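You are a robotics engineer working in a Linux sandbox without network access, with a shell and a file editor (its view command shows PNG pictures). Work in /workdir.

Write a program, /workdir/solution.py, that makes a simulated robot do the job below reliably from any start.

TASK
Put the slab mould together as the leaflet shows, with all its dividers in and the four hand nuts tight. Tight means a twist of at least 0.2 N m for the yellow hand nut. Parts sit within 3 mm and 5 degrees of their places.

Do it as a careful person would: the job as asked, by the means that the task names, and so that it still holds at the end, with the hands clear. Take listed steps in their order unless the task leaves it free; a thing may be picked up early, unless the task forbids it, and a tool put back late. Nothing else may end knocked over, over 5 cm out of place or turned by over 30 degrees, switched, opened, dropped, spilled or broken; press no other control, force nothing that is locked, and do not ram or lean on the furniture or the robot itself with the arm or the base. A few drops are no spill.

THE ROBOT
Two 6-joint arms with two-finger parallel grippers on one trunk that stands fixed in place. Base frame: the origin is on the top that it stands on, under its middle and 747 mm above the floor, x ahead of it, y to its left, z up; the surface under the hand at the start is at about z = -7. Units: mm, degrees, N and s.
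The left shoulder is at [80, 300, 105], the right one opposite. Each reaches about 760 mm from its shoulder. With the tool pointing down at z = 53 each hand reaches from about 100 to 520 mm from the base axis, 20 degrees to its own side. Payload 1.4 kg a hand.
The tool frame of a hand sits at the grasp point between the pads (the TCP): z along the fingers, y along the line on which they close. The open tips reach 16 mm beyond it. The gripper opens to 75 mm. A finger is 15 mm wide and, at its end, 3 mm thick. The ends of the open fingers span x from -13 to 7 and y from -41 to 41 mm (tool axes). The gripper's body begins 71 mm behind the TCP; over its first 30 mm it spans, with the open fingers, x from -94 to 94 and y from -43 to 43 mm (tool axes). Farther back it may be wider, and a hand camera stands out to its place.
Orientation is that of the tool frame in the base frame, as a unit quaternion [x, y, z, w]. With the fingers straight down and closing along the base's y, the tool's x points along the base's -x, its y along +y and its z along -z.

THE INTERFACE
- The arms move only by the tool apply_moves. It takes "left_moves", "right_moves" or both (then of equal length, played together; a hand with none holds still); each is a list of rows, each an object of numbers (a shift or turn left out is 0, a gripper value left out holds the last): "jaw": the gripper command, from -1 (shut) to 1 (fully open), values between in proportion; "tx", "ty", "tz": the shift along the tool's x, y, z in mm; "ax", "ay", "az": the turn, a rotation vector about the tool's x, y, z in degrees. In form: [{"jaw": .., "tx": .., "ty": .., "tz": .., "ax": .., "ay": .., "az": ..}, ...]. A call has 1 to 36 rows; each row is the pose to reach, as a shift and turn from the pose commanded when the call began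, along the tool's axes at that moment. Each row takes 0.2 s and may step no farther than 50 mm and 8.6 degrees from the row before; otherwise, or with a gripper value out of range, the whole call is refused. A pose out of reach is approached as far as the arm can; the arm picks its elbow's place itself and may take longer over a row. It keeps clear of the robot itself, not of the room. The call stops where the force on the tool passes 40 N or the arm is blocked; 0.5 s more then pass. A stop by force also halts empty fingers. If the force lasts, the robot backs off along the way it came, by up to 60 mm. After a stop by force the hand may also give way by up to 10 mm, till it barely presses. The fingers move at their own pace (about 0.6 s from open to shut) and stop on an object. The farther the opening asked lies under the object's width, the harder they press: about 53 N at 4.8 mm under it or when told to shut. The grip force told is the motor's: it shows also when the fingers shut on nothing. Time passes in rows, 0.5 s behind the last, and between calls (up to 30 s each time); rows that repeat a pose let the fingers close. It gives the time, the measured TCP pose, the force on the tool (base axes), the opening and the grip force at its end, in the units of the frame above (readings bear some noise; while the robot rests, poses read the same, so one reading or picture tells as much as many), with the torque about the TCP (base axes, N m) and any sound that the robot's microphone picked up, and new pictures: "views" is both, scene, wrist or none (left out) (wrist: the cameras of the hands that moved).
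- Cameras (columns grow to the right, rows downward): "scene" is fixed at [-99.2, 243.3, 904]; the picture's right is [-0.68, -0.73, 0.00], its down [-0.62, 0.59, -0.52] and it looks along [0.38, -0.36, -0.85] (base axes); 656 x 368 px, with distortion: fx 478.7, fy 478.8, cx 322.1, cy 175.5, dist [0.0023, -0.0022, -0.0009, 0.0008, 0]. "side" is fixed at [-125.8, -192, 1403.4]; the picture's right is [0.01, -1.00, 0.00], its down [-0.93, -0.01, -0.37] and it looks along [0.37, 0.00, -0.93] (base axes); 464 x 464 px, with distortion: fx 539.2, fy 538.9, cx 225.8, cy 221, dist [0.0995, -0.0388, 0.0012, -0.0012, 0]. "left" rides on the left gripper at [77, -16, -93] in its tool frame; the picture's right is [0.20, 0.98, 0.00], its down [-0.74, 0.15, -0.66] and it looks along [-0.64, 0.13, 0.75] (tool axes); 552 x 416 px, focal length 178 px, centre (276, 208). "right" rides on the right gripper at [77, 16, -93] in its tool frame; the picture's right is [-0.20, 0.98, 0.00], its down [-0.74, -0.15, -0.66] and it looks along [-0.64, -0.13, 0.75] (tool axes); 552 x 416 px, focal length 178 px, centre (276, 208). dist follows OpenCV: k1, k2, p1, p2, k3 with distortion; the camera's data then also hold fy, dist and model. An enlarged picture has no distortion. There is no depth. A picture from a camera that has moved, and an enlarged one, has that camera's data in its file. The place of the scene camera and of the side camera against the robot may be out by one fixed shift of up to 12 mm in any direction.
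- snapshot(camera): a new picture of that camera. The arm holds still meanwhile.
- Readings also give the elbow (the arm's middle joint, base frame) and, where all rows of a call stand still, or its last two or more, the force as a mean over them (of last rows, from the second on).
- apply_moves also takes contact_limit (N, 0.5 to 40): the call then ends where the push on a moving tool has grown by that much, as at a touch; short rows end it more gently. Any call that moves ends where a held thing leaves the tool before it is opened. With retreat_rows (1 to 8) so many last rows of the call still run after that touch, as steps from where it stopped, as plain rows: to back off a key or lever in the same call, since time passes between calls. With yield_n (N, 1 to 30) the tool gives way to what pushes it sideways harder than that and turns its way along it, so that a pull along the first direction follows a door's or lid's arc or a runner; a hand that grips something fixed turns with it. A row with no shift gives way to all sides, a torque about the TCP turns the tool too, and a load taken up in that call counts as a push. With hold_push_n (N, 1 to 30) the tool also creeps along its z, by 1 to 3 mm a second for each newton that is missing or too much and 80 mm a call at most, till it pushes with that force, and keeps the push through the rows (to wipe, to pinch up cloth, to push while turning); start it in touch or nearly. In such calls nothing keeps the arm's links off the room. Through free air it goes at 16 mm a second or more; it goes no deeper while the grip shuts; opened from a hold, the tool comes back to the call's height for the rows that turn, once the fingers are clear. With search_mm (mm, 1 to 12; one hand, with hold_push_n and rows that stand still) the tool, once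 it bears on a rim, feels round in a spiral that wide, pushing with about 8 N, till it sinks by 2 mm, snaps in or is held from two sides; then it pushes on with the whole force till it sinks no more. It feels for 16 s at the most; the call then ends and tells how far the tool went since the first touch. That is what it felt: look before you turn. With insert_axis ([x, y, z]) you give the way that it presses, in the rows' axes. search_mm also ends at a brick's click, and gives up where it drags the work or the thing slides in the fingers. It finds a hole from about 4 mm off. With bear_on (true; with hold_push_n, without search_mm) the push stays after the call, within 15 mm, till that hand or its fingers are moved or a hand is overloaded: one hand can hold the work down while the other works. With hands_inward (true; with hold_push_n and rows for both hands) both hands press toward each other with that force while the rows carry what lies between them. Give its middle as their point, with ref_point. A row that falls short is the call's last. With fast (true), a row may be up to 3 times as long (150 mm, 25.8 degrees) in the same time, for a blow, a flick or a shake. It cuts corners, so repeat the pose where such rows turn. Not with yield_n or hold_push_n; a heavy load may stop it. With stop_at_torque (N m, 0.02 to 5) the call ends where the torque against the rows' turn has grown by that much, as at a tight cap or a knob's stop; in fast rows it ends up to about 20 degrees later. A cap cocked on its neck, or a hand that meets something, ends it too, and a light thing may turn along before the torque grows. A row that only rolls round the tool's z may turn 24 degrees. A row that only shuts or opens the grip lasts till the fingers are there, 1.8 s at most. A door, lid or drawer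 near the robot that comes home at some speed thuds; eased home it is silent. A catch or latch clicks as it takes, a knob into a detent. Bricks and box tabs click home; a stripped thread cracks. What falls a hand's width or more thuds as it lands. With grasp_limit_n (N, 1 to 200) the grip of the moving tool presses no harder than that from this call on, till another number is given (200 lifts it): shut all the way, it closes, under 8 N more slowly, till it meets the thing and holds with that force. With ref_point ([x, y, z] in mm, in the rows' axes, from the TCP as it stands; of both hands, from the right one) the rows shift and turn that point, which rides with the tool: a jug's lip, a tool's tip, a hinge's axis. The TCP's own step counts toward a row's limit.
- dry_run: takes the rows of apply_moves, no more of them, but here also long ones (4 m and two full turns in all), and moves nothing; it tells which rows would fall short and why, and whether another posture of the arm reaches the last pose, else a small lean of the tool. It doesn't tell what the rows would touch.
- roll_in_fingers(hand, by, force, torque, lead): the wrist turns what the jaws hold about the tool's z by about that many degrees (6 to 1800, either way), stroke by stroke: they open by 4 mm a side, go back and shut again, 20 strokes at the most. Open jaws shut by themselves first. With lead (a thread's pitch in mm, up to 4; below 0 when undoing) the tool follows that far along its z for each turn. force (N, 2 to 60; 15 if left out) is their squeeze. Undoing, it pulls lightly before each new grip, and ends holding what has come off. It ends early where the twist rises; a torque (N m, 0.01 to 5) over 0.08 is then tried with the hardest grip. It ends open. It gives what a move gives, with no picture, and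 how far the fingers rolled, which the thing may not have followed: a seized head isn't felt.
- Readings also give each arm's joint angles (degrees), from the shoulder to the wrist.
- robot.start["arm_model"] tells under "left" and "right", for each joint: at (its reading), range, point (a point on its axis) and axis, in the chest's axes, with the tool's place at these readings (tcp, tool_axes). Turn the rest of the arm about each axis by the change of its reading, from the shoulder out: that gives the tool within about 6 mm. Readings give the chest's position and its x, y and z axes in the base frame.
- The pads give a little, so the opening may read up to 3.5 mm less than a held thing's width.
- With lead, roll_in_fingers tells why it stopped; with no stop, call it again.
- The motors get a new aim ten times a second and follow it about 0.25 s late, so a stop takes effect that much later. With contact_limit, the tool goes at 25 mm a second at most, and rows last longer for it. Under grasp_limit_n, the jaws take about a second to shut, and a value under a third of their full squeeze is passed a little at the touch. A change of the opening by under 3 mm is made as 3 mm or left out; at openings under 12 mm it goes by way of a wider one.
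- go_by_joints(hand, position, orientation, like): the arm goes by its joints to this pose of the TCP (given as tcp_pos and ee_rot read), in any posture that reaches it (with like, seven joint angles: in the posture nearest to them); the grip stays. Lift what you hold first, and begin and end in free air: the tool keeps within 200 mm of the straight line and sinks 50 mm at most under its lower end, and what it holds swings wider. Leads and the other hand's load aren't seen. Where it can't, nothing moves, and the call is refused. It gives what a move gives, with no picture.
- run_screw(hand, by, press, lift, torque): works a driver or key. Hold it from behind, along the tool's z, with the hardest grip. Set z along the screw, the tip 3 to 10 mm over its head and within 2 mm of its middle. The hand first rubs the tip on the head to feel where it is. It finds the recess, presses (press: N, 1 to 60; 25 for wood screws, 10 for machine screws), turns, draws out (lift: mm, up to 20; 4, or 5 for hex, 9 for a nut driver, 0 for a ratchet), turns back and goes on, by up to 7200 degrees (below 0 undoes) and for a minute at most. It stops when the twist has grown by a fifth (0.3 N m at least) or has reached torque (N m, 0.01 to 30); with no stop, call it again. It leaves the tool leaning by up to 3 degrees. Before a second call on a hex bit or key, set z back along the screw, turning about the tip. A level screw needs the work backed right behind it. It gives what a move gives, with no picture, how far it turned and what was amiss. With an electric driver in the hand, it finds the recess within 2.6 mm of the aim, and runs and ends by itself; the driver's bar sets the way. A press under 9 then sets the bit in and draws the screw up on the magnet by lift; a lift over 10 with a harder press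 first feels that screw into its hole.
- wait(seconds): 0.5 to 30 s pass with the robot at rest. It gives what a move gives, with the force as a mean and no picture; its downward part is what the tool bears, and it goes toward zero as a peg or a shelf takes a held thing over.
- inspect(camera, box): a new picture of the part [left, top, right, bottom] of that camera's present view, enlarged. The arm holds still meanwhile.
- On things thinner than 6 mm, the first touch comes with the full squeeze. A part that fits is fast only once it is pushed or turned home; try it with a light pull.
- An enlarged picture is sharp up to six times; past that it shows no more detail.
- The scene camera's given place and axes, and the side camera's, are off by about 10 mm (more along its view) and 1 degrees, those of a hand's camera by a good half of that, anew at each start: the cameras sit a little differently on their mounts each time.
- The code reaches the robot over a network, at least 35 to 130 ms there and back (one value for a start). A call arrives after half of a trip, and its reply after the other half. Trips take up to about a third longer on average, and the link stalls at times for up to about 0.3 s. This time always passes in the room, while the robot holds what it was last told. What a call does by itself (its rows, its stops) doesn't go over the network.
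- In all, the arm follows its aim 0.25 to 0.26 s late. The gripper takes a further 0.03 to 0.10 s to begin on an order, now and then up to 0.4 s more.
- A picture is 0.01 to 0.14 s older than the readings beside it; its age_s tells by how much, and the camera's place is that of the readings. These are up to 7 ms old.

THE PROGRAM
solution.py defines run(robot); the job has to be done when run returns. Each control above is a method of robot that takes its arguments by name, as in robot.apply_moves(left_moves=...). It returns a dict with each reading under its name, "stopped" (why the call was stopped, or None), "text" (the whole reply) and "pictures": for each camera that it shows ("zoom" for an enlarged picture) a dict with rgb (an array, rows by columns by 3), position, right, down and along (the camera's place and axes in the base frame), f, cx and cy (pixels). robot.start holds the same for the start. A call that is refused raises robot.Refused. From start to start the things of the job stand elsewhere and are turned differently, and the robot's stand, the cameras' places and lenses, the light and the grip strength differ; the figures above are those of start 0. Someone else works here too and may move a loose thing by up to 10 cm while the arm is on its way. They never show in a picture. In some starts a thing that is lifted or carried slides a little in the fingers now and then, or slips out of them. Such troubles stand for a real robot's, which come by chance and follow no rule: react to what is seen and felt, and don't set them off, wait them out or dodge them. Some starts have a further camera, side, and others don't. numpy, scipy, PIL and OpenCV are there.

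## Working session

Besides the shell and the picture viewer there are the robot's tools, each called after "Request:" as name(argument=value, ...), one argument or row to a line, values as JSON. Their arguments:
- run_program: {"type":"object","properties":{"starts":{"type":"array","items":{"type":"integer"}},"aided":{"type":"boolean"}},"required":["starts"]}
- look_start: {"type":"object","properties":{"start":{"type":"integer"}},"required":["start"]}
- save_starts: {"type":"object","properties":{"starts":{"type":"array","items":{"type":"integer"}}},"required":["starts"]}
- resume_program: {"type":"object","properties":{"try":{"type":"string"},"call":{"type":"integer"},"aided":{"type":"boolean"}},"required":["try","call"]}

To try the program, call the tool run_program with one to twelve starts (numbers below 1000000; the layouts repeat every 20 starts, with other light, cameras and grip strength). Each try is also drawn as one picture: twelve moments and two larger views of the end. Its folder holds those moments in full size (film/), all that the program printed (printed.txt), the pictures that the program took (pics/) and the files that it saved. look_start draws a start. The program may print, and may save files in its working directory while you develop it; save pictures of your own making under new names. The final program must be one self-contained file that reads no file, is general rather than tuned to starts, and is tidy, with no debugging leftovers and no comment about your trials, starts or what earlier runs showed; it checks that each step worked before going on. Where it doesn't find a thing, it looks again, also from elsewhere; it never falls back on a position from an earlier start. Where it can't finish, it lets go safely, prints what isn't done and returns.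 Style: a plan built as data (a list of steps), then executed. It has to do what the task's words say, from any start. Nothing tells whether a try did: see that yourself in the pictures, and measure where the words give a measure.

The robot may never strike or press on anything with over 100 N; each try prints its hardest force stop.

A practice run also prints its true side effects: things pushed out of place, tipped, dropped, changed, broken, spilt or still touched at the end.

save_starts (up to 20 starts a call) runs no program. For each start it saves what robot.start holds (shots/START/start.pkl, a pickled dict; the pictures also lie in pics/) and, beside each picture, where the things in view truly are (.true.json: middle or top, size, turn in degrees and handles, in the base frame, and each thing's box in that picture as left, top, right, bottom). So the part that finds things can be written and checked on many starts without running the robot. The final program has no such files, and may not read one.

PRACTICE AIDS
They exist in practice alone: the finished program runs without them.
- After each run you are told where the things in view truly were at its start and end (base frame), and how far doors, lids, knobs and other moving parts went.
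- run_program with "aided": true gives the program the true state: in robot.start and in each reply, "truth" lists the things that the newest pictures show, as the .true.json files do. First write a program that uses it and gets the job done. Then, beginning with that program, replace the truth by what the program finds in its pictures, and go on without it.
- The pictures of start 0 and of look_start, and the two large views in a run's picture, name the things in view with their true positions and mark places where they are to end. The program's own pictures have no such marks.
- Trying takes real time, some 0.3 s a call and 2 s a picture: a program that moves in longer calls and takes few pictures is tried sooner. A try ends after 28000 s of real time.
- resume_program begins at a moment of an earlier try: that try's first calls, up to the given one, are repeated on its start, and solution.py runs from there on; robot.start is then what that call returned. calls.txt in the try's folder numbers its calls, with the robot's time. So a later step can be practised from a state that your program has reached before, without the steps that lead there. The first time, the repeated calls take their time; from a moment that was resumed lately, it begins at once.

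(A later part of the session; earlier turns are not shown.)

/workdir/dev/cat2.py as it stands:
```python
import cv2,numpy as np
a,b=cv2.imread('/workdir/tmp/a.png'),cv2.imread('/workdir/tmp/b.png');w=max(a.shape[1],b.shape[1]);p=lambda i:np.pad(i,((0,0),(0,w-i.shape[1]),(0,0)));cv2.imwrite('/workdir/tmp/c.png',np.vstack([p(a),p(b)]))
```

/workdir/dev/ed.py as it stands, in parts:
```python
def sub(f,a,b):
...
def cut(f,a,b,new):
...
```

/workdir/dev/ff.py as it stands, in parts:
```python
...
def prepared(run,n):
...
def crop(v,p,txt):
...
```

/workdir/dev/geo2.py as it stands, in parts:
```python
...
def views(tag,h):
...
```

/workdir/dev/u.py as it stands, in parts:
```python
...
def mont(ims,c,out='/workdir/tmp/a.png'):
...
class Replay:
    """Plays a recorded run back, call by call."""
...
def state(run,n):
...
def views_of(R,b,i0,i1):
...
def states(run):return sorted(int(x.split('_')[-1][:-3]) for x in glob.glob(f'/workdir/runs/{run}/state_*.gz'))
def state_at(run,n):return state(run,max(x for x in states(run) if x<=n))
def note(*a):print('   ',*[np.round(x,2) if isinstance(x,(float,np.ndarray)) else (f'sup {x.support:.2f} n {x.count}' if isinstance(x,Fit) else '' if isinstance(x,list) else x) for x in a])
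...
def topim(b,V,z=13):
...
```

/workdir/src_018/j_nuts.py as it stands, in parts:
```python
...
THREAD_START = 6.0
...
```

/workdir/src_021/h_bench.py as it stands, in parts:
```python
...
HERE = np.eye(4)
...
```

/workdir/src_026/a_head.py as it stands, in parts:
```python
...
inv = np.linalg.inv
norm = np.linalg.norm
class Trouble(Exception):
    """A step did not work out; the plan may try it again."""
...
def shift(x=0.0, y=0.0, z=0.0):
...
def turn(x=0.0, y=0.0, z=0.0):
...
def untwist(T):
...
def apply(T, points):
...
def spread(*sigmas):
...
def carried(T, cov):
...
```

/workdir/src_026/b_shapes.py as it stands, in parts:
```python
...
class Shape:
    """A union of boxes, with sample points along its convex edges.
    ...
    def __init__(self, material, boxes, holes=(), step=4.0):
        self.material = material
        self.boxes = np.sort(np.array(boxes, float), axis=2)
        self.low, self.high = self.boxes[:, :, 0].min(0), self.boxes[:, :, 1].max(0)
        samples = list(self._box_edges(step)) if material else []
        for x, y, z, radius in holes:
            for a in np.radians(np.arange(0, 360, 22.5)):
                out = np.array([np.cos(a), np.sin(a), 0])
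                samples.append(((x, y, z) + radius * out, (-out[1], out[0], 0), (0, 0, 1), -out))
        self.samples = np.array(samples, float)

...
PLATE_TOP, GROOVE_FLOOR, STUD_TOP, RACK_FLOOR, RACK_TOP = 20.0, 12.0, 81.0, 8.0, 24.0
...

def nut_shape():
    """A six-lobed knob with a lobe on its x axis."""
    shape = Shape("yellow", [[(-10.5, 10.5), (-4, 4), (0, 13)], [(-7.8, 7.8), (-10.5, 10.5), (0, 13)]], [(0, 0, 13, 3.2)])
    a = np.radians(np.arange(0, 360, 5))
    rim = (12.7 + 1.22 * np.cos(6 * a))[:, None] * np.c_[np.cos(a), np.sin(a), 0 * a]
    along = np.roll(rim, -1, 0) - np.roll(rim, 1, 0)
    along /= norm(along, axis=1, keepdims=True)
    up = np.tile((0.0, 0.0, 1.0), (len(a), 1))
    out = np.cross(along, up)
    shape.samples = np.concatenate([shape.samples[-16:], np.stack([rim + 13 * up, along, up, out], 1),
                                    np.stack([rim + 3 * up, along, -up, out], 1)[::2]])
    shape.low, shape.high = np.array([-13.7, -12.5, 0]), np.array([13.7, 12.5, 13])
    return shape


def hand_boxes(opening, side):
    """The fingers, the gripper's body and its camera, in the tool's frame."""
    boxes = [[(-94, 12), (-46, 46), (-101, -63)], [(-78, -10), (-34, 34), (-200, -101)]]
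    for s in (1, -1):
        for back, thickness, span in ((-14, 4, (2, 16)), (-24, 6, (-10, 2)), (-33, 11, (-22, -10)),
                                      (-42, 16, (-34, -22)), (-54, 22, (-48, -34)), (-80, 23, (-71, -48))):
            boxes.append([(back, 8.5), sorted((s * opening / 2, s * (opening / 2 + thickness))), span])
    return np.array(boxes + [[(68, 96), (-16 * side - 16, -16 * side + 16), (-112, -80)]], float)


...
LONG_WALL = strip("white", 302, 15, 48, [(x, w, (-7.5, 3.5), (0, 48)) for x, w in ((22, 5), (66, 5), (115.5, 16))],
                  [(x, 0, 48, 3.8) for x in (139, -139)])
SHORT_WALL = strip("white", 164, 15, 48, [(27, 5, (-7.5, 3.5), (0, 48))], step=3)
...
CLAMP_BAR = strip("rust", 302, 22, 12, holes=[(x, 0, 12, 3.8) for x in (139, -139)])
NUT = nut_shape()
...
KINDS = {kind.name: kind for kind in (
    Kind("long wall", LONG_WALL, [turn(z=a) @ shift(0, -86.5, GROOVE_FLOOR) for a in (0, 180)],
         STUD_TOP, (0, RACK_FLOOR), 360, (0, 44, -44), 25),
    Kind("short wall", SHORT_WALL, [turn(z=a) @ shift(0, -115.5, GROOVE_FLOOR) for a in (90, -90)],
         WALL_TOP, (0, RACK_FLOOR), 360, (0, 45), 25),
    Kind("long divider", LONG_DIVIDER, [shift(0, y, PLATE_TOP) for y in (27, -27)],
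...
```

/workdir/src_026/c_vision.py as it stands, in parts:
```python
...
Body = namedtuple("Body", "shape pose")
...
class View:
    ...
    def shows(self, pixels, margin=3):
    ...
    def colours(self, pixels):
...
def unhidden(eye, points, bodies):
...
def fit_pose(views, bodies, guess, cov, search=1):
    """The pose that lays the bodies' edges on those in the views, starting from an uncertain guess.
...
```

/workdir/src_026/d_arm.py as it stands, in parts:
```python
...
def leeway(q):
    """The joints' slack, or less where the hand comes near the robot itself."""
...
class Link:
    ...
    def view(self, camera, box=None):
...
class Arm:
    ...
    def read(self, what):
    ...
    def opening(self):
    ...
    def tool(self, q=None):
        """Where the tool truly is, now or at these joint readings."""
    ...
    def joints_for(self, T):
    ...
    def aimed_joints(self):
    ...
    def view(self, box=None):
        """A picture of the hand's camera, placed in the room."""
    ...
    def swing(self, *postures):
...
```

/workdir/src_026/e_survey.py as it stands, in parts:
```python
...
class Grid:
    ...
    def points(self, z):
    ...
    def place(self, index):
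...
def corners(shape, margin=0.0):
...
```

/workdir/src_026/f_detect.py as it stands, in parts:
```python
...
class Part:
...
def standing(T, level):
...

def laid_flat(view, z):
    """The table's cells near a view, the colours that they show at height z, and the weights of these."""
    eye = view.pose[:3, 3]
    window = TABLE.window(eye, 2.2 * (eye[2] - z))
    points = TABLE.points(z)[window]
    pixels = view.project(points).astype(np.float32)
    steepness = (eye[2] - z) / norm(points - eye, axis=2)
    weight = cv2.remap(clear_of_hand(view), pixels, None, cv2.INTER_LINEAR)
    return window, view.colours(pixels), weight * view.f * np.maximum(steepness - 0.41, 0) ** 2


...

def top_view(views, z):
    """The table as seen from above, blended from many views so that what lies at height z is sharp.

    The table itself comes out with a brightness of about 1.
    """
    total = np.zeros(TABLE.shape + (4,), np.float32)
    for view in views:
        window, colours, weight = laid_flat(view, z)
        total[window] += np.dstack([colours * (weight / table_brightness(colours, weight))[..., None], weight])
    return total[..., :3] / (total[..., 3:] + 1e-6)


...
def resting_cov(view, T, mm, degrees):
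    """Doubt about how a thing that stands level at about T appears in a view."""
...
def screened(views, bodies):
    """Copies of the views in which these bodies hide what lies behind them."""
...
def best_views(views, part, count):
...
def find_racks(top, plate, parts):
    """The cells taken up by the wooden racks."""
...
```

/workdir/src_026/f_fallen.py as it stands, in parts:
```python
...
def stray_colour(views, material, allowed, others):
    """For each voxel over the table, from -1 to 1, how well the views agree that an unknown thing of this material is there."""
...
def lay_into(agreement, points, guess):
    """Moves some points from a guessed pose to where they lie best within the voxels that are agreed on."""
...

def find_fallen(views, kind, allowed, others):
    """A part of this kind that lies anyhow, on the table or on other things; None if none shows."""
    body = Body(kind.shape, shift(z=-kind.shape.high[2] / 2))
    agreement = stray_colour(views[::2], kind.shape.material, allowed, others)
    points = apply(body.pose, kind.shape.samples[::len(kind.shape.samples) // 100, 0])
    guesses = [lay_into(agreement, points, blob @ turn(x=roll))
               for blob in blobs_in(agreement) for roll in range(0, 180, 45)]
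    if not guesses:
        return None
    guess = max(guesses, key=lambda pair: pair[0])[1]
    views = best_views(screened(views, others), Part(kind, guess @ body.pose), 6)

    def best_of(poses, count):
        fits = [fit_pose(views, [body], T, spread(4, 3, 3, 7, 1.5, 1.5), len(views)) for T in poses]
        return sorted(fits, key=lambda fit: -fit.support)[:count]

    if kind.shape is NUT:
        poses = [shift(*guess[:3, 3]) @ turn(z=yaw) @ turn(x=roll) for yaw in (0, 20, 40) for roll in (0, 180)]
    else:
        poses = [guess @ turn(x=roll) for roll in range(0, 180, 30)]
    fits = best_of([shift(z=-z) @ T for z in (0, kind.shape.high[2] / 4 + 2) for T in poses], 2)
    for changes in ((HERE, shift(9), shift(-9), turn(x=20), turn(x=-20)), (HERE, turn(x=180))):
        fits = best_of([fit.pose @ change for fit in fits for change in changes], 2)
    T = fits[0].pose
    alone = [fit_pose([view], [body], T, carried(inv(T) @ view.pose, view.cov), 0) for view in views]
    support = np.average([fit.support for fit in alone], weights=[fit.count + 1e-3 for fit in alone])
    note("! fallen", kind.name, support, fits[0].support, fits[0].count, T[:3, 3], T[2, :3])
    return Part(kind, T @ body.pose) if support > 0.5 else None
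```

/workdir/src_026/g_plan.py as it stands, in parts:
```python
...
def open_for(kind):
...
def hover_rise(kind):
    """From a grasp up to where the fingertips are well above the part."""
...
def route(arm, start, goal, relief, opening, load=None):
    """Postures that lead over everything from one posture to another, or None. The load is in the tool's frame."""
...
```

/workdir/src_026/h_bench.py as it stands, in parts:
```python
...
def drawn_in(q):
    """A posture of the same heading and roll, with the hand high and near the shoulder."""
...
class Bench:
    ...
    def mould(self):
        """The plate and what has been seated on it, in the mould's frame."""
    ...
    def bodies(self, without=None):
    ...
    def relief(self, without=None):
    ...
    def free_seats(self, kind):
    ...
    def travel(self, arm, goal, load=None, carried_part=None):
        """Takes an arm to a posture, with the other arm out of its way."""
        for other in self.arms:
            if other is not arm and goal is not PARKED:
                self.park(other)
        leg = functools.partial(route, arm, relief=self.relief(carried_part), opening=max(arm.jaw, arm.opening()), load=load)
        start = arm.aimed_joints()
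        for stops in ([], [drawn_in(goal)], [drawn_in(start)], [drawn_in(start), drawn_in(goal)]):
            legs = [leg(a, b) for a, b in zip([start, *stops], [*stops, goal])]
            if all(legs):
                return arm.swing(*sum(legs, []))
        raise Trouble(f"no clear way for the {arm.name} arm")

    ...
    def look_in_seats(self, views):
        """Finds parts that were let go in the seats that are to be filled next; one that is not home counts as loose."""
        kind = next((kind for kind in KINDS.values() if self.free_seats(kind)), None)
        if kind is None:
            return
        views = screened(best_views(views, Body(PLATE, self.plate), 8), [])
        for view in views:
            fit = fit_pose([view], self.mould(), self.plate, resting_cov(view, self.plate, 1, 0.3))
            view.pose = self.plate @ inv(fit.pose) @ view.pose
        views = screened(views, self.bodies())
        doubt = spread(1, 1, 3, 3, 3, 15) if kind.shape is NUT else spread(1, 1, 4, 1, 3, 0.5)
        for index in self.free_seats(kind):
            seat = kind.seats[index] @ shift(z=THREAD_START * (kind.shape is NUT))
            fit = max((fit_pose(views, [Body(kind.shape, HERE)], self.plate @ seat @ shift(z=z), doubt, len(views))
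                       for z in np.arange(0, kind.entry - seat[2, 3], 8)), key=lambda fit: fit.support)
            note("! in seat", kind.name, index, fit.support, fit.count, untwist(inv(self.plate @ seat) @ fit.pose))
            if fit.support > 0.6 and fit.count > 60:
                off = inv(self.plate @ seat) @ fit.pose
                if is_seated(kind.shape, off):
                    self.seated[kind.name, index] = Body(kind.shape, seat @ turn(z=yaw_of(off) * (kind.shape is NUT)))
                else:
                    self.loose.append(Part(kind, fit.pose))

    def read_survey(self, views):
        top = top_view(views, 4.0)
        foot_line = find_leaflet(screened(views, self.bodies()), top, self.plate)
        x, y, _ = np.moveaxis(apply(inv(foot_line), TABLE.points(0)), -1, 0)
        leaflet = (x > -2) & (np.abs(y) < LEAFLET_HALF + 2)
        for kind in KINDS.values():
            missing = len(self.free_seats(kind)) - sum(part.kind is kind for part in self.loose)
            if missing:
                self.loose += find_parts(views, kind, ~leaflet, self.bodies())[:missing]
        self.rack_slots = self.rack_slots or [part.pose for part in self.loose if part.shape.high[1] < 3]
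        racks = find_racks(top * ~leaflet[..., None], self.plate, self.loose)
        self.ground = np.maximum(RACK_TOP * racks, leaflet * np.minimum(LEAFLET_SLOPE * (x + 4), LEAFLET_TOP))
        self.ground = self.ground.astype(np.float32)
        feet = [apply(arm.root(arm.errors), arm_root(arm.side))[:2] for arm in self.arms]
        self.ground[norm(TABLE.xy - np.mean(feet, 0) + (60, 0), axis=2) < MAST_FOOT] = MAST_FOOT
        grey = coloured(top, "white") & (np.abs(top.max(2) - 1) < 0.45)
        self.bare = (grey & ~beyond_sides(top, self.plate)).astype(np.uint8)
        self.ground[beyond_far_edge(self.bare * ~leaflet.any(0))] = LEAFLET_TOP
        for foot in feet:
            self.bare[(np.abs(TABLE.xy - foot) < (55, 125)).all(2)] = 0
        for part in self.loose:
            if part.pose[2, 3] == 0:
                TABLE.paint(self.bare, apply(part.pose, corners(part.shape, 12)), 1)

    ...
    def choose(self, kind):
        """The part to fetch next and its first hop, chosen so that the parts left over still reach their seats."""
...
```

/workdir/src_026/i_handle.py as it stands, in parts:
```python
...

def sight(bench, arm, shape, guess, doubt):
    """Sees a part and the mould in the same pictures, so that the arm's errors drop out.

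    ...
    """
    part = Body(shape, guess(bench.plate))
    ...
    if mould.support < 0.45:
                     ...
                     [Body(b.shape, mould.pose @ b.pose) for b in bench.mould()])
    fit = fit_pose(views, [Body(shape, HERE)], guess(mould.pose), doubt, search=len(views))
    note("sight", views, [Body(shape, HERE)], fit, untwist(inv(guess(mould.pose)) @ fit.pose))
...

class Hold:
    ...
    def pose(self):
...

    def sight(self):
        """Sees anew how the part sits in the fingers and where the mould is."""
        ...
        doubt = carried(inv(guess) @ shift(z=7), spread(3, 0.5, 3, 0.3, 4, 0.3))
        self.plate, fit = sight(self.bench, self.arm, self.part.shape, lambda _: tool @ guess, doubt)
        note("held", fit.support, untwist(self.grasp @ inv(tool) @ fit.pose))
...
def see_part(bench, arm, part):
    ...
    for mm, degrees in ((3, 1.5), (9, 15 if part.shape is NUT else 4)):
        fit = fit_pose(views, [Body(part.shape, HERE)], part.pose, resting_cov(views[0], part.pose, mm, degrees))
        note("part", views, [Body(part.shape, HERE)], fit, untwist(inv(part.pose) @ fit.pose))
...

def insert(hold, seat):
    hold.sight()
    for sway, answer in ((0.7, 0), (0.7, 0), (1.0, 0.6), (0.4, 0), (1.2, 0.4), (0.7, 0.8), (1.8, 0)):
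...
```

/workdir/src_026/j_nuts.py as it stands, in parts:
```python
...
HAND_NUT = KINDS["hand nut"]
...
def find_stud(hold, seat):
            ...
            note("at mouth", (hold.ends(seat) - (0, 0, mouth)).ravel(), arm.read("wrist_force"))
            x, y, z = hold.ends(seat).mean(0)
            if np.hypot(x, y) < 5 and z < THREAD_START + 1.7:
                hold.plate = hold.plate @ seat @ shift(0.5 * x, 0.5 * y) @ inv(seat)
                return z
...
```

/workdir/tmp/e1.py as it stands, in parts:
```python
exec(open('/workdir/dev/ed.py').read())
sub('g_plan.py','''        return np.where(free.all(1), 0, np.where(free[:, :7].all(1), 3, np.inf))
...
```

```bash
cd /workdir && cat dev/ed.py && cat > /tmp/e.py <<'E'
exec(open('/workdir/dev/ed.py').read())
open('/workdir/src/c_vision.py','a').write('''

def fit_lengthwise(views, bodies, guess, cov, search=1):
    """Like fit_pose, but a long part is also tried farther along itself, where its long edges fit just as well."""
    slides = [0] if bodies[0].shape is NUT else range(-108, 109, 12)
    fits = [fit_pose(views, bodies, guess @ shift(x), cov, search) for x in slides]
    return max(fits, key=lambda fit: fit.count * fit.support ** 2 * (1 + 0.2 * (norm((fit.pose - guess)[:3, 3]) < 7)))
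''')
sub('i_handle.py','''        fit = fit_pose(views, [Body(part.shape, HERE)], part.pose, resting_cov(views[0], part.pose, mm, degrees))''','''        fit = fit_lengthwise(views, [Body(part.shape, HERE)], part.pose, resting_cov(views[0], part.pose, mm, degrees))''')
sub('i_handle.py','def sight(bench, arm, shape, guess, doubt):','def sight(bench, arm, shape, guess, doubt, fitter=fit_pose):')
sub('i_handle.py','fit = fit_pose(views, [Body(shape, HERE)], guess(mould.pose), doubt','fit = fitter(views, [Body(shape, HERE)], guess(mould.pose), doubt')
sub('i_handle.py','    def sight(self):','    def sight(self, fitter=fit_pose):')
sub('i_handle.py','lambda _: tool @ guess, doubt)','lambda _: tool @ guess, doubt, fitter)')
sub('i_handle.py','''def insert(hold, seat):
    hold.sight()''','''def insert(hold, seat):
    hold.sight(fit_lengthwise)''')
sub('j_nuts.py','''            x, y, z = hold.ends(seat).mean(0)
            if np.hypot(x, y) < 5 and z < THREAD_START + 1.7:
''','''            if hold.ends(seat)[0, 2] > mouth - 1:
                continue
            hold.sight()
            note("seen at mouth", (hold.ends(seat) - (0, 0, mouth)).ravel())
            x, y, z = hold.ends(seat)[0]
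            if np.hypot(x, y) < 5 and z < THREAD_START + 1.3:
''')
sub('f_detect.py','def laid_flat(view, z):','def laid_flat(view, z, bodies=()):')
sub('f_detect.py','''    return window, view.colours(pixels), weight''','''    weight[weight > 0] *= unhidden(eye, points[weight > 0], bodies)
    return window, view.colours(pixels), weight''')
sub('f_detect.py','def top_view(views, z):','def top_view(views, z, bodies=()):')
sub('f_detect.py','''    The table itself comes out with a brightness of about 1.''','''    The table itself comes out with a brightness of about 1. The bodies are left out.''')
sub('f_detect.py','weight = laid_flat(view, z)','weight = laid_flat(view, z, bodies)')
sub('h_bench.py','''        racks = find_racks(top * ~leaflet[..., None], self.plate, self.loose)
''','''        mould = Body(Shape(None, [[(-158, 158), (-104, 104), (0, STUD_TOP + 14 if self.seated else 0)]]), self.plate)
        racks = find_racks(top_view(views, 4.0, [mould]) * ~leaflet[..., None], self.plate, self.loose)
''')
cut('h_bench.py','        leg = functools.partial(route','        raise Trouble(f"no clear way','''        relief, opening = self.relief(carried_part), max(arm.jaw, arm.opening())
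        ends = np.array([arm.aimed_joints(), goal])
        for rise in (0, 30, 60):
            raised = arm.joints_for(shift(z=rise) @ arm.tool(ends))
            first, last = np.where(leeway(raised)[:, None] * rise > 0, raised, ends)
            for stops in ([], [drawn_in(last)], [drawn_in(first)], [drawn_in(first), drawn_in(last)]):
                legs = [route(arm, a, b, relief, opening, load) for a, b in zip([first, *stops], [*stops, last])]
                if all(legs):
                    way = sum(legs, [])
                    return arm.swing(*([first, *way, goal] if rise else way))
''')
E
python3 /tmp/e.py; sed -n 52,75p src/h_bench.py; cat > /tmp/t.py <<'E'
exec(open('/workdir/dev/u.py').read())
run='026_start105';b=state(run,1069);R=Replay(run);views_of(R,b,1069,1069)
part,hops=b.choose(HAND_NUT);h=hops[0];arm=h.arm;arm.jaw=open_for(HAND_NUT)
goal=arm.joints_for(hover_rise(HAND_NUT)@part.pose@h.grasp)
arm.swing=lambda *w:print(np.array(w));b.park=lambda a:0
b.travel(arm,goal)
ims=[]
for n in (1161,1357,1448):
    b=state_at(run,n);V=views_of(R,b,n-100,n)[-40:];b.loose=[];t=time.time();b.read_survey(V);print(time.time()-t,[p.pose[:3,3] for p in b.loose]);ims.append(cv2.resize(topim(b,V)[:,300:850],None,fx=1,fy=1))
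mont(ims,3)
E
python3 /tmp/t.py
```

```text
def sub(f,a,b):
    f='/workdir/src/'+f;s=open(f).read();assert s.count(a)==1,(f,s.count(a),a);open(f,'w').write(s.replace(a,b))
def cut(f,a,b,new):
    f='/workdir/src/'+f;s=open(f).read();i=s.index(a);j=s.index(b,i) if b else len(s);open(f,'w').write(s[:i]+new+s[j:])

    def free_seats(self, kind):
        return [i for i in range(len(kind.seats)) if (kind.name, i) not in self.seated]

    def travel(self, arm, goal, load=None, carried_part=None):
        """Takes an arm to a posture, with the other arm out of its way."""
        for other in self.arms:
            if other is not arm and goal is not PARKED:
                self.park(other)
        relief, opening = self.relief(carried_part), max(arm.jaw, arm.opening())
        ends = np.array([arm.aimed_joints(), goal])
        for rise in (0, 30, 60):
            raised = arm.joints_for(shift(z=rise) @ arm.tool(ends))
            first, last = np.where(leeway(raised)[:, None] * rise > 0, raised, ends)
            for stops in ([], [drawn_in(last)], [drawn_in(first)], [drawn_in(first), drawn_in(last)]):
                legs = [route(arm, a, b, relief, opening, load) for a, b in zip([first, *stops], [*stops, last])]
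                if all(legs):
                    way = sum(legs, [])
                    return arm.swing(*([first, *way, goal] if rise else way))
        raise Trouble(f"no clear way for the {arm.name} arm")

    def park(self, arm):
        q = arm.aimed_joints()
        if np.abs(q - PARKED).max() < 2:
[[-42.06 -18.52 120.97  82.45  96.   112.92]
 [-42.06 -18.52 120.97  82.45  96.   112.92]
 [-30.47  -9.64 116.49  74.88  95.49  78.43]
 [-18.82  -0.66 109.    71.47  93.5   44.13]
 [ -7.14   8.6   99.26  71.69  91.24   9.95]
 [  4.57  18.31  87.31  74.85  89.77 -24.23]
 [ 16.29  28.77  72.54  80.28  89.52 -58.43]
 [ 28.02  32.25  67.25  82.55  90.16 -92.63]
 [ 28.08  40.12  63.56  78.32  90.16 -92.57]
 [ 28.11  40.65  69.52  71.82  90.16 -92.54]]
5.9913458824157715 [array([512.21, 172.52,   0.  ]), array([577.54, 152.46,   0.  ]), array([ 469.02, -144.54,    0.  ])]
5.566550016403198 [array([ 468.05, -145.31,    0.  ])]
5.717427730560303 [array([ 468.42, -145.26,    0.  ])]
```

View /workdir/tmp/a.png

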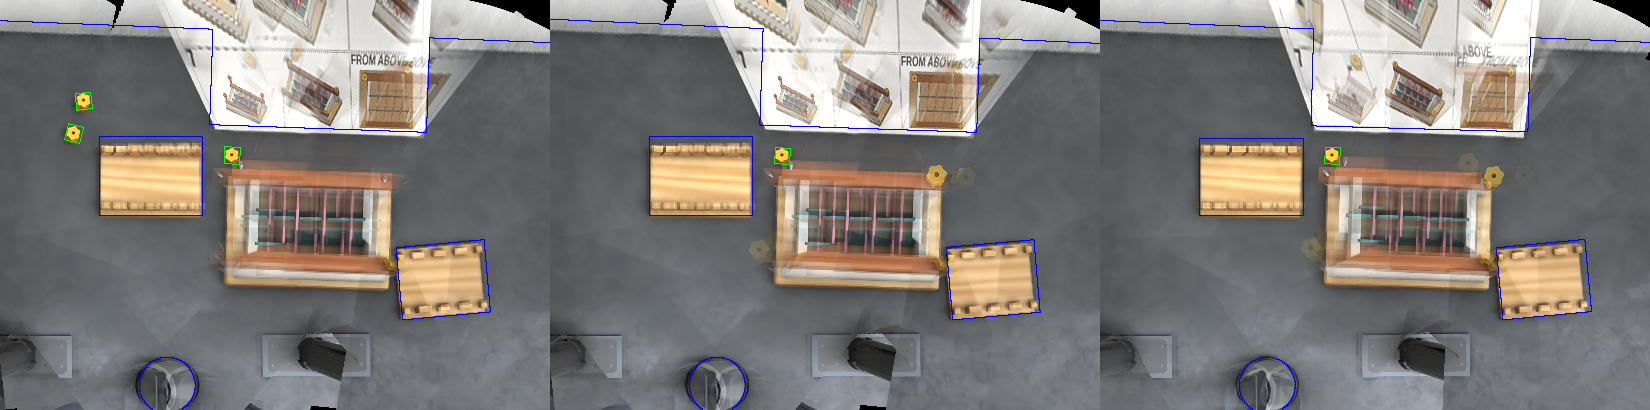

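```bash
cd /workdir && cat dev/ff.py dev/ff.sh; grep -n "is NUT" src/*.py | cut -c1-60 | wc -l; for r in runs/025_*; do echo $r $(ls $r | grep state | tr '\n' ' '); done
```

```text
exec(open('/workdir/dev/u.py').read())
def prepared(run,n):
    if n in states(run):b,V=survey_at(run,n)
    else:
        b=state_at(run,n);V=views_of(Replay(run),b,n-100,n)[-40:];b.loose=[];b.read_survey(V)
    top=top_view(V,4.);allowed=(b.ground<=RACK_TOP)&~beyond_sides(top,b.plate)
    lf=find_leaflet(screened(V,b.bodies()),top,b.plate);x,y,_=np.moveaxis(apply(inv(lf),TABLE.points(0)),-1,0);allowed&=~((x>-2)&(abs(y)<LEAFLET_HALF+2))
    return b,V,allowed
def crop(v,p,txt):
    px=v.project(apply(p.pose,corners(p.shape,12)));lo=np.clip(px.min(0),0,v.size-20).astype(int);hi=np.clip(px.max(0),lo+20,v.size).astype(int);k=min(300/(hi-lo).max(),6)
    im=draw(v,[Body(p.shape,HERE)],p.pose,k=k)[int(lo[1]*k):int(hi[1]*k),int(lo[0]*k):int(hi[0]*k)].copy();cv2.putText(im,txt,(3,14),0,.45,(0,255,255),1);return im
if __name__=='__main__':
  ims=[]
  for a in sys.argv[3:]:
    run,n=(a.split(':')+[0])[:2];n=int(n) or states(run)[-1];b,V,allowed=prepared(run,n)
    for kind in KINDS.values():
        if sys.argv[2] not in kind.name+' all'*(kind.shape is not NUT):continue
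        for p in b.loose:
            if p.kind is kind and 'div' not in kind.name:print(a,'standing',kind.name,p.pose[:3,3].round())
        for _ in range(len(b.free_seats(kind))-sum(p.kind is kind for p in b.loose)):
            t=time.time();print(a,kind.name);p=find_fallen(V,kind,allowed,b.bodies());print('   t',round(time.time()-t))
            if p:ims+=[crop(v,p,a[9:]+' '+kind.name) for v in best_views(screened(V,b.bodies()),p,1)];b.loose.append(p)
  mont(ims,6,sys.argv[1])
cd /workdir; export OMP_NUM_THREADS=1; python3 dev/ff.py tmp/a.png $1 024_start89:435 025_start{0,2,4,5} > /tmp/1 2>&1 & python3 dev/ff.py tmp/b.png $1 025_start{6,8,12,14} >/tmp/2 2>&1; wait; cat /tmp/1 /tmp/2 | sed 's/  */ /g' | grep -v standing | tr '\n' ' ' | sed 's/ 02[0-9]_/\n/g'; python3 dev/cat2.py
17
runs/025_start0 state_193.gz state_262.gz state_349.gz state_417.gz state_486.gz state_586.gz state_735.gz
runs/025_start12 state_194.gz state_264.gz state_333.gz state_402.gz state_469.gz state_568.gz state_714.gz
runs/025_start14 state_194.gz state_263.gz state_331.gz state_399.gz state_483.gz state_583.gz state_715.gz
runs/025_start2 state_190.gz state_260.gz state_354.gz state_421.gz state_491.gz state_595.gz state_745.gz
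runs/025_start4 state_195.gz state_265.gz state_386.gz state_534.gz
runs/025_start5 state_206.gz state_273.gz state_365.gz state_433.gz state_501.gz state_603.gz state_754.gz
runs/025_start6 state_189.gz state_259.gz state_376.gz state_442.gz state_512.gz state_613.gz state_763.gz
runs/025_start8 state_206.gz state_374.gz state_461.gz state_528.gz state_645.gz state_795.gz
```

```bash
cd /workdir && cat > /tmp/e.py <<'E'
exec(open('/workdir/dev/ed.py').read())
cut('f_fallen.py','def find_fallen(',None,'''def support_in(views, part):
    """How well a part's edges show in the views, each of which may be a little out of place."""
    fits = [fit_pose([view], [Body(part.shape, HERE)], part.pose, carried(inv(part.pose) @ view.pose, view.cov), 0)
            for view in views]
    return np.average([fit.support for fit in fits], weights=[fit.count + 1e-3 for fit in fits])


def laid_level(shape, T):
    """A pose made exactly flat on the table, a rack or the plate, if it nearly is."""
    flat = standing(T, 0) @ turn(x=90 * round(np.degrees(np.arctan2(T[2, 1], T[2, 2])) / 90))
    flat = shift(z=-apply(flat, corners(shape))[:, 2].min()) @ flat
    for level in (0, RACK_FLOOR, PLATE_TOP):
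        if np.abs(apply(T, corners(shape)) - apply(flat, corners(shape)) - (0, 0, level)).max() < 3.2:
            return shift(z=level) @ flat
    return T


def fit_anyhow(views, kind, guess):
    """Fits a part to the views near a guessed pose, from which it may be rolled by any angle."""
    body = Body(kind.shape, shift(z=-kind.shape.high[2] / 2))
    middle = guess @ inv(body.pose)

    def best_of(poses, count):
        fits = [fit_pose(views, [body], T, spread(4, 3, 3, 7, 1.5, 1.5), len(views)) for T in poses]
        return sorted(fits, key=lambda fit: -fit.support)[:count]

    if kind.shape.is_nut:
        poses = [shift(*middle[:3, 3]) @ turn(z=yaw) @ turn(x=roll) for yaw in (0, 20, 40) for roll in (0, 180)]
    else:
        poses = [middle @ turn(x=roll) for roll in range(0, 180, 30)]
    fits = best_of([shift(z=-z) @ T for z in (0, kind.shape.high[2] / 4 + 2) for T in poses], 2)
    for changes in ((HERE, shift(9), shift(-9), turn(x=20), turn(x=-20)), (HERE, turn(x=180))):
        fits = best_of([fit.pose @ change for fit in fits for change in changes], 2)
    T = fits[0].pose
    if T[2, 2] < 0 and kind.shape in (LONG_WALL, SHORT_WALL, CLAMP_BAR):
        T = T @ turn(y=180)
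    return Part(kind, laid_level(kind.shape, T @ body.pose))


def look_twice(views, part):
    """A part that seemed to stand in order, or else the same part in the pose to which it has fallen."""
    views = best_views(views, part, 6)
    fallen = fit_anyhow(views, part.kind, shift(z=8) @ part.pose)
    note("! twice", part.kind.name, support_in(views, part), support_in(views, fallen), untwist(inv(part.pose) @ fallen.pose))
    return fallen if support_in(views, fallen) > support_in(views, part) + 0.06 else part


def find_fallen(views, kind, allowed, others):
    """A part of this kind that lies anyhow, on the table or on other things, if one shows."""
    agreement = stray_colour(views[::2], kind.shape.material, allowed, others)
    centred = shift(z=-kind.shape.high[2] / 2)
    points = apply(centred, kind.shape.samples[::len(kind.shape.samples) // 100, 0])
    guesses = [lay_into(agreement, points, blob @ turn(x=roll))
               for blob in blobs_in(agreement) for roll in range(0, 180, 45)]
    if not guesses:
        return []
    guess = max(guesses, key=lambda pair: pair[0])[1] @ centred
    views = best_views(screened(views, others), Part(kind, guess), 6)
    part = fit_anyhow(views, kind, guess)
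    note("! fallen", kind.name, support_in(views, part), part.pose[:3, 3], part.pose[2, :3])
    return [part] if support_in(views, part) > 0.5 else []
''')
sub('b_shapes.py','''        self.material = material
''','''        self.material = material
        self.is_nut = material == "yellow"
''')
cut('b_shapes.py','def nut_shape():','def hand_boxes','''def nut_shape():
    """A six-lobed knob on a round boss, with a lobe on its x axis."""
    shape = Shape("yellow", [[(-10.5, 10.5), (-4, 4), (3, 13)], [(-7.8, 7.8), (-10.5, 10.5), (3, 13)]])
    a = np.radians(np.arange(0, 360, 5))
    lobes = 12.7 + 1.22 * np.cos(6 * a)
    up = np.tile((0.0, 0.0, 1.0), (len(a), 1))
    rims = []
    for radius, z, facing, outward, stride in ((lobes, 13, 1, 1, 1), (3.2, 13, 1, -1, 4), (lobes, 3, -1, 1, 2),
                                               (7.3, 0, -1, 1, 2), (3.2, 0, -1, -1, 4)):
        rim = np.c_[radius * np.cos(a), radius * np.sin(a), 0 * a]
        along = np.roll(rim, -1, 0) - np.roll(rim, 1, 0)
        along /= norm(along, axis=1, keepdims=True)
        rims.append(np.stack([rim + z * up, along, facing * up, outward * np.cross(along, up)], 1)[::stride])
    shape.samples = np.concatenate(rims)
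    shape.low, shape.high = np.array([-13.7, -12.5, 0]), np.array([13.7, 12.5, 13])
    return shape


''')
import re,glob
for f in glob.glob('/workdir/src/*.py'):
    s=open(f).read();t=re.sub(r'shape is NUT','shape.is_nut',s);open(f,'w').write(t)
sub('h_bench.py','''    def travel(self''','''    def next_kind(self):
        return next((kind for kind in KINDS.values() if self.free_seats(kind)), None)

    def travel(self''')
sub('h_bench.py','''        kind = next((kind for kind in KINDS.values() if self.free_seats(kind)), None)
        if kind is None:''','''        kind = self.next_kind()
        if kind is None:''')
E
python3 /tmp/e.py; grep -n "NUT\b" src/*.py | grep -v HAND_NUT | cut -c1-150
cat > dev/tw.py <<'E'
__name__='x'
exec(open('/workdir/dev/ff.py').read())
ims=[]
for a in sys.argv[3:]:
    run,n=(a.split(':')+[0])[:2];n=int(n) or states(run)[-1 if run[:3]=='025' else 0];b,V,allowed=prepared(run,n)
    for p in list(b.loose):
        if sys.argv[2] not in p.kind.name+' all':continue
        LOG=[];note=lambda *a:LOG.append(a)
        q=look_twice(screened(V,b.bodies(p)),p);l=LOG[0]
        if l[3]>l[2]+.02 or l[2]<.8 and p.shape.is_nut:
            print(a,l[1],p.pose[:3,3].round(),round(l[2],2),round(l[3],2),l[4].round(),q is not p,flush=True)
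            ims+=[crop(v,q,a[9:]+f' {l[2]:.2f} {l[3]:.2f} z{q.pose[2,3]:.0f} {q.pose[2,2]:.1f}') for v in best_views(screened(V,b.bodies(p)),q,1)]
if ims:mont(ims,6,sys.argv[1])
E
export OMP_NUM_THREADS=1; time (python3 dev/tw.py tmp/a.png nut 026_start103:1407 026_start111:1796 025_start{0,2,4,5} > /tmp/1 2>&1 & python3 dev/tw.py tmp/b.png nut 025_start{6,8,12,14} 026_start10{0,1,2} >/tmp/2 2>&1; wait); cat /tmp/1 /tmp/2; python3 dev/cat2.py
```

```text
src/b_shapes.py:122:NUT = nut_shape()
src/b_shapes.py:140:    Kind("hand nut", NUT, [shift(x, y, BAR_TOP) for x, y in STUDS], STUD_TOP, (0,), 60, (0,), 1.5),
src/j_nuts.py:93:        plate, fit = sight(self.bench, self.arm, NUT, lambda mould: mould @ self.seat @ self.nut,
025_start0 hand nut [455.  -2.   0.] 0.72 0.71 [-0.  0.  0.  0.  0. -3.] False
025_start4 hand nut [367. 315.   0.] 0.69 0.85 [ -2.  -1.   8.   0.   0. -60.] True
026_start101 hand nut [367. 624.   0.] 0.9 0.95 [ 1.  0.  3.  1.  0. 60.] False
real	1m25.972s
user	2m24.073s
sys	0m1.152s
```

View /workdir/tmp/c.png

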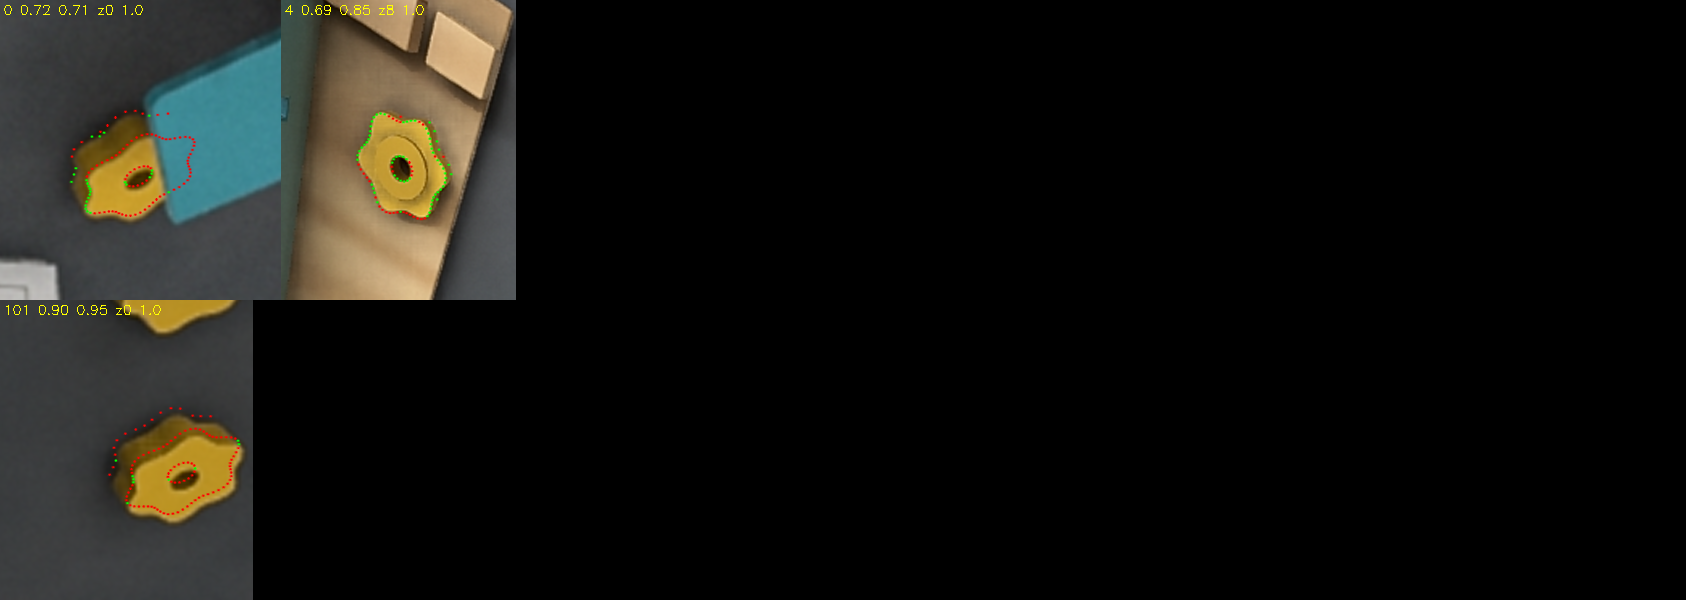

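```bash
cd /workdir && cat > dev/fl.py <<'E'
__name__='x'
exec(open('/workdir/dev/ff.py').read())
ims=[];note=lambda *a:0
for a in sys.argv[2:]:
    run,n=(a.split(':')+[0])[:2];n=int(n) or states(run)[-1 if run[:3]=='025' else 0];b,V,allowed=prepared(run,n)
    for _ in range(len(b.free_seats(HAND_NUT))-sum(p.kind is HAND_NUT for p in b.loose)):b.loose+=find_fallen(V,HAND_NUT,allowed,b.bodies())
    for p in list(b.loose):
        if not p.shape.is_nut:continue
        W=best_views(screened(V,b.bodies(p)),p,6);B=[Body(NUT,HERE)];T=fit_anyhow(W,HAND_NUT,shift(z=8)@p.pose).pose
        if T[2,2]<0:T=T@shift(z=16)@turn(x=180)
        o=[]
        for X in (T,T@shift(z=16)@turn(x=180)):
            X=fit_pose(W,B,X,spread(2,2,3,2,2,3),6).pose
            fs=[fit_pose([v],B,X,carried(inv(X)@v.pose,v.cov),0) for v in W];o+=[sum(f.count for f in fs),np.average([f.support for f in fs],weights=[f.count+.001 for f in fs])]
        print(a,X[:3,3].round(1)-(0,0,16),np.round(o,2),round(o[2]/o[0],2),round(o[3]/o[1],2),flush=True)
        if o[2]/o[0]>.97:ims+=[cv2.resize(crop(W[0],p,a[9:]+f' {o[2]/o[0]:.2f} {o[3]/o[1]:.2f}'),None,fx=.7,fy=.7)]
if ims:mont(ims,8,sys.argv[1])
E
export OMP_NUM_THREADS=1; time (python3 dev/fl.py tmp/a.png  026_start103:1407 026_start111:1796 025_start{0,2,4,5} > /tmp/1 2>&1 & python3 dev/fl.py tmp/b.png 025_start{6,8,12,14} 026_start10{0,1,2} >/tmp/2 2>&1; wait); cat /tmp/1 /tmp/2 | sed 's/  */ /g'; python3 dev/cat2.py
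```

```text
026_start103:1407 [420.6 136.8 9.2] [44. 0.79 22. 0.79] 0.5 1.0
026_start111:1796 [431. 163.1 3.2] [14. 0.94 7. 1. ] 0.5 1.06
025_start0 [153.6 189.7 1.4] [604. 0.97 393. 0.56] 0.65 0.58
025_start0 [641.3 127.3 1.8] [635. 0.89 530. 0.72] 0.83 0.81
025_start0 [455.8 -1.5 0.7] [291. 0.71 230. 0.46] 0.79 0.65
025_start0 [ 359.3 -287.8 58.3] [615. 0.98 423. 0.6 ] 0.69 0.61
025_start2 [272.4 379.3 1. ] [588. 0.98 368. 0.56] 0.63 0.58
025_start2 [552.6 216.5 1.8] [495. 0.89 388. 0.6 ] 0.78 0.67
025_start2 [623.6 314.9 2.1] [599. 0.88 522. 0.73] 0.87 0.83
025_start2 [477. 305.7 -2. ] [521. 0.82 530. 0.75] 1.02 0.91
025_start4 [488.2 355.4 0.8] [630. 0.98 447. 0.61] 0.71 0.62
025_start4 [508.2 167.1 1.6] [612. 0.96 435. 0.62] 0.71 0.64
025_start4 [365.7 312.4 6.1] [521. 0.85 521. 0.76] 1.0 0.9
025_start4 [358. 166.3 8.3] [374. 0.94 254. 0.51] 0.68 0.54
025_start5 [223.1 562.3 -0.5] [583. 0.97 384. 0.56] 0.66 0.58
025_start5 [508.2 693.4 -0.8] [440. 0.92 363. 0.73] 0.82 0.8
025_start5 [575. 673.5 -1.4] [444. 0.84 378. 0.65] 0.85 0.78
025_start5 [315. 131.5 21.2] [602. 0.97 403. 0.58] 0.67 0.6
025_start6 [519.5 536.1 1.8] [613. 0.96 458. 0.67] 0.75 0.69
025_start6 [277.2 182. -0.3] [523. 0.96 360. 0.58] 0.69 0.61
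025_start6 [650.3 289.8 1.2] [542. 0.91 460. 0.75] 0.85 0.82
025_start6 [430.7 145.9 20.9] [581. 0.98 399. 0.59] 0.69 0.61
025_start8 [425.2 416.9 0. ] [556. 0.98 395. 0.61] 0.71 0.61
025_start8 [144.7 209. 0.4] [612. 0.97 407. 0.58] 0.67 0.6
025_start8 [159.4 254.7 -2.4] [544. 0.88 497. 0.74] 0.91 0.84
025_start8 [234.5 113.5 -2.5] [546. 0.92 511. 0.79] 0.94 0.86
025_start12 [506.8 184.1 1.1] [639. 0.96 499. 0.7 ] 0.78 0.73
025_start12 [ 75.4 147.4 0.5] [611. 0.97 408. 0.58] 0.67 0.59
025_start12 [241.2 57.8 -2.3] [552. 0.88 567. 0.81] 1.03 0.92
025_start12 [455.8 142.1 -2.6] [534. 0.83 561. 0.78] 1.05 0.94
025_start14 [269.9 534.8 0.4] [602. 0.96 382. 0.55] 0.63 0.57
025_start14 [157. 329.8 -1.4] [563. 0.94 357. 0.54] 0.63 0.58
025_start14 [119.4 478.2 -0.5] [507. 0.94 350. 0.59] 0.69 0.63
025_start14 [495.6 350.5 0.4] [612. 0.95 422. 0.59] 0.69 0.62
026_start100 [533.9 120.3 1.3] [635. 0.95 464. 0.64] 0.73 0.67
026_start100 [654.4 107.3 1.6] [635. 0.9 532. 0.73] 0.84 0.81
026_start100 [166.1 168.5 1.4] [605. 0.96 393. 0.56] 0.65 0.58
026_start100 [101.4 75.7 0.8] [569. 0.97 369. 0.55] 0.65 0.57
026_start101 [532.1 426.5 1.3] [578. 0.91 468. 0.69] 0.81 0.75
026_start101 [558.7 515.3 0.8] [548. 0.87 449. 0.65] 0.82 0.74
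026_start101 [329.8 575.1 5.4] [518. 0.94 309. 0.5 ] 0.6 0.53
026_start101 [367.7 621.8 6.3] [452. 0.95 295. 0.54] 0.65 0.56
026_start102 [508.6 335.8 0.4] [626. 0.98 442. 0.61] 0.71 0.62
026_start102 [570.7 205.6 0.2] [562. 0.95 458. 0.7 ] 0.81 0.74
026_start102 [642.8 304.6 0.6] [612. 0.89 518. 0.72] 0.85 0.8
026_start102 [160. 466. -0.9] [607. 0.95 436. 0.62] 0.72 0.65
real	1m36.707s
user	2m53.808s
sys	0m1.262s
```

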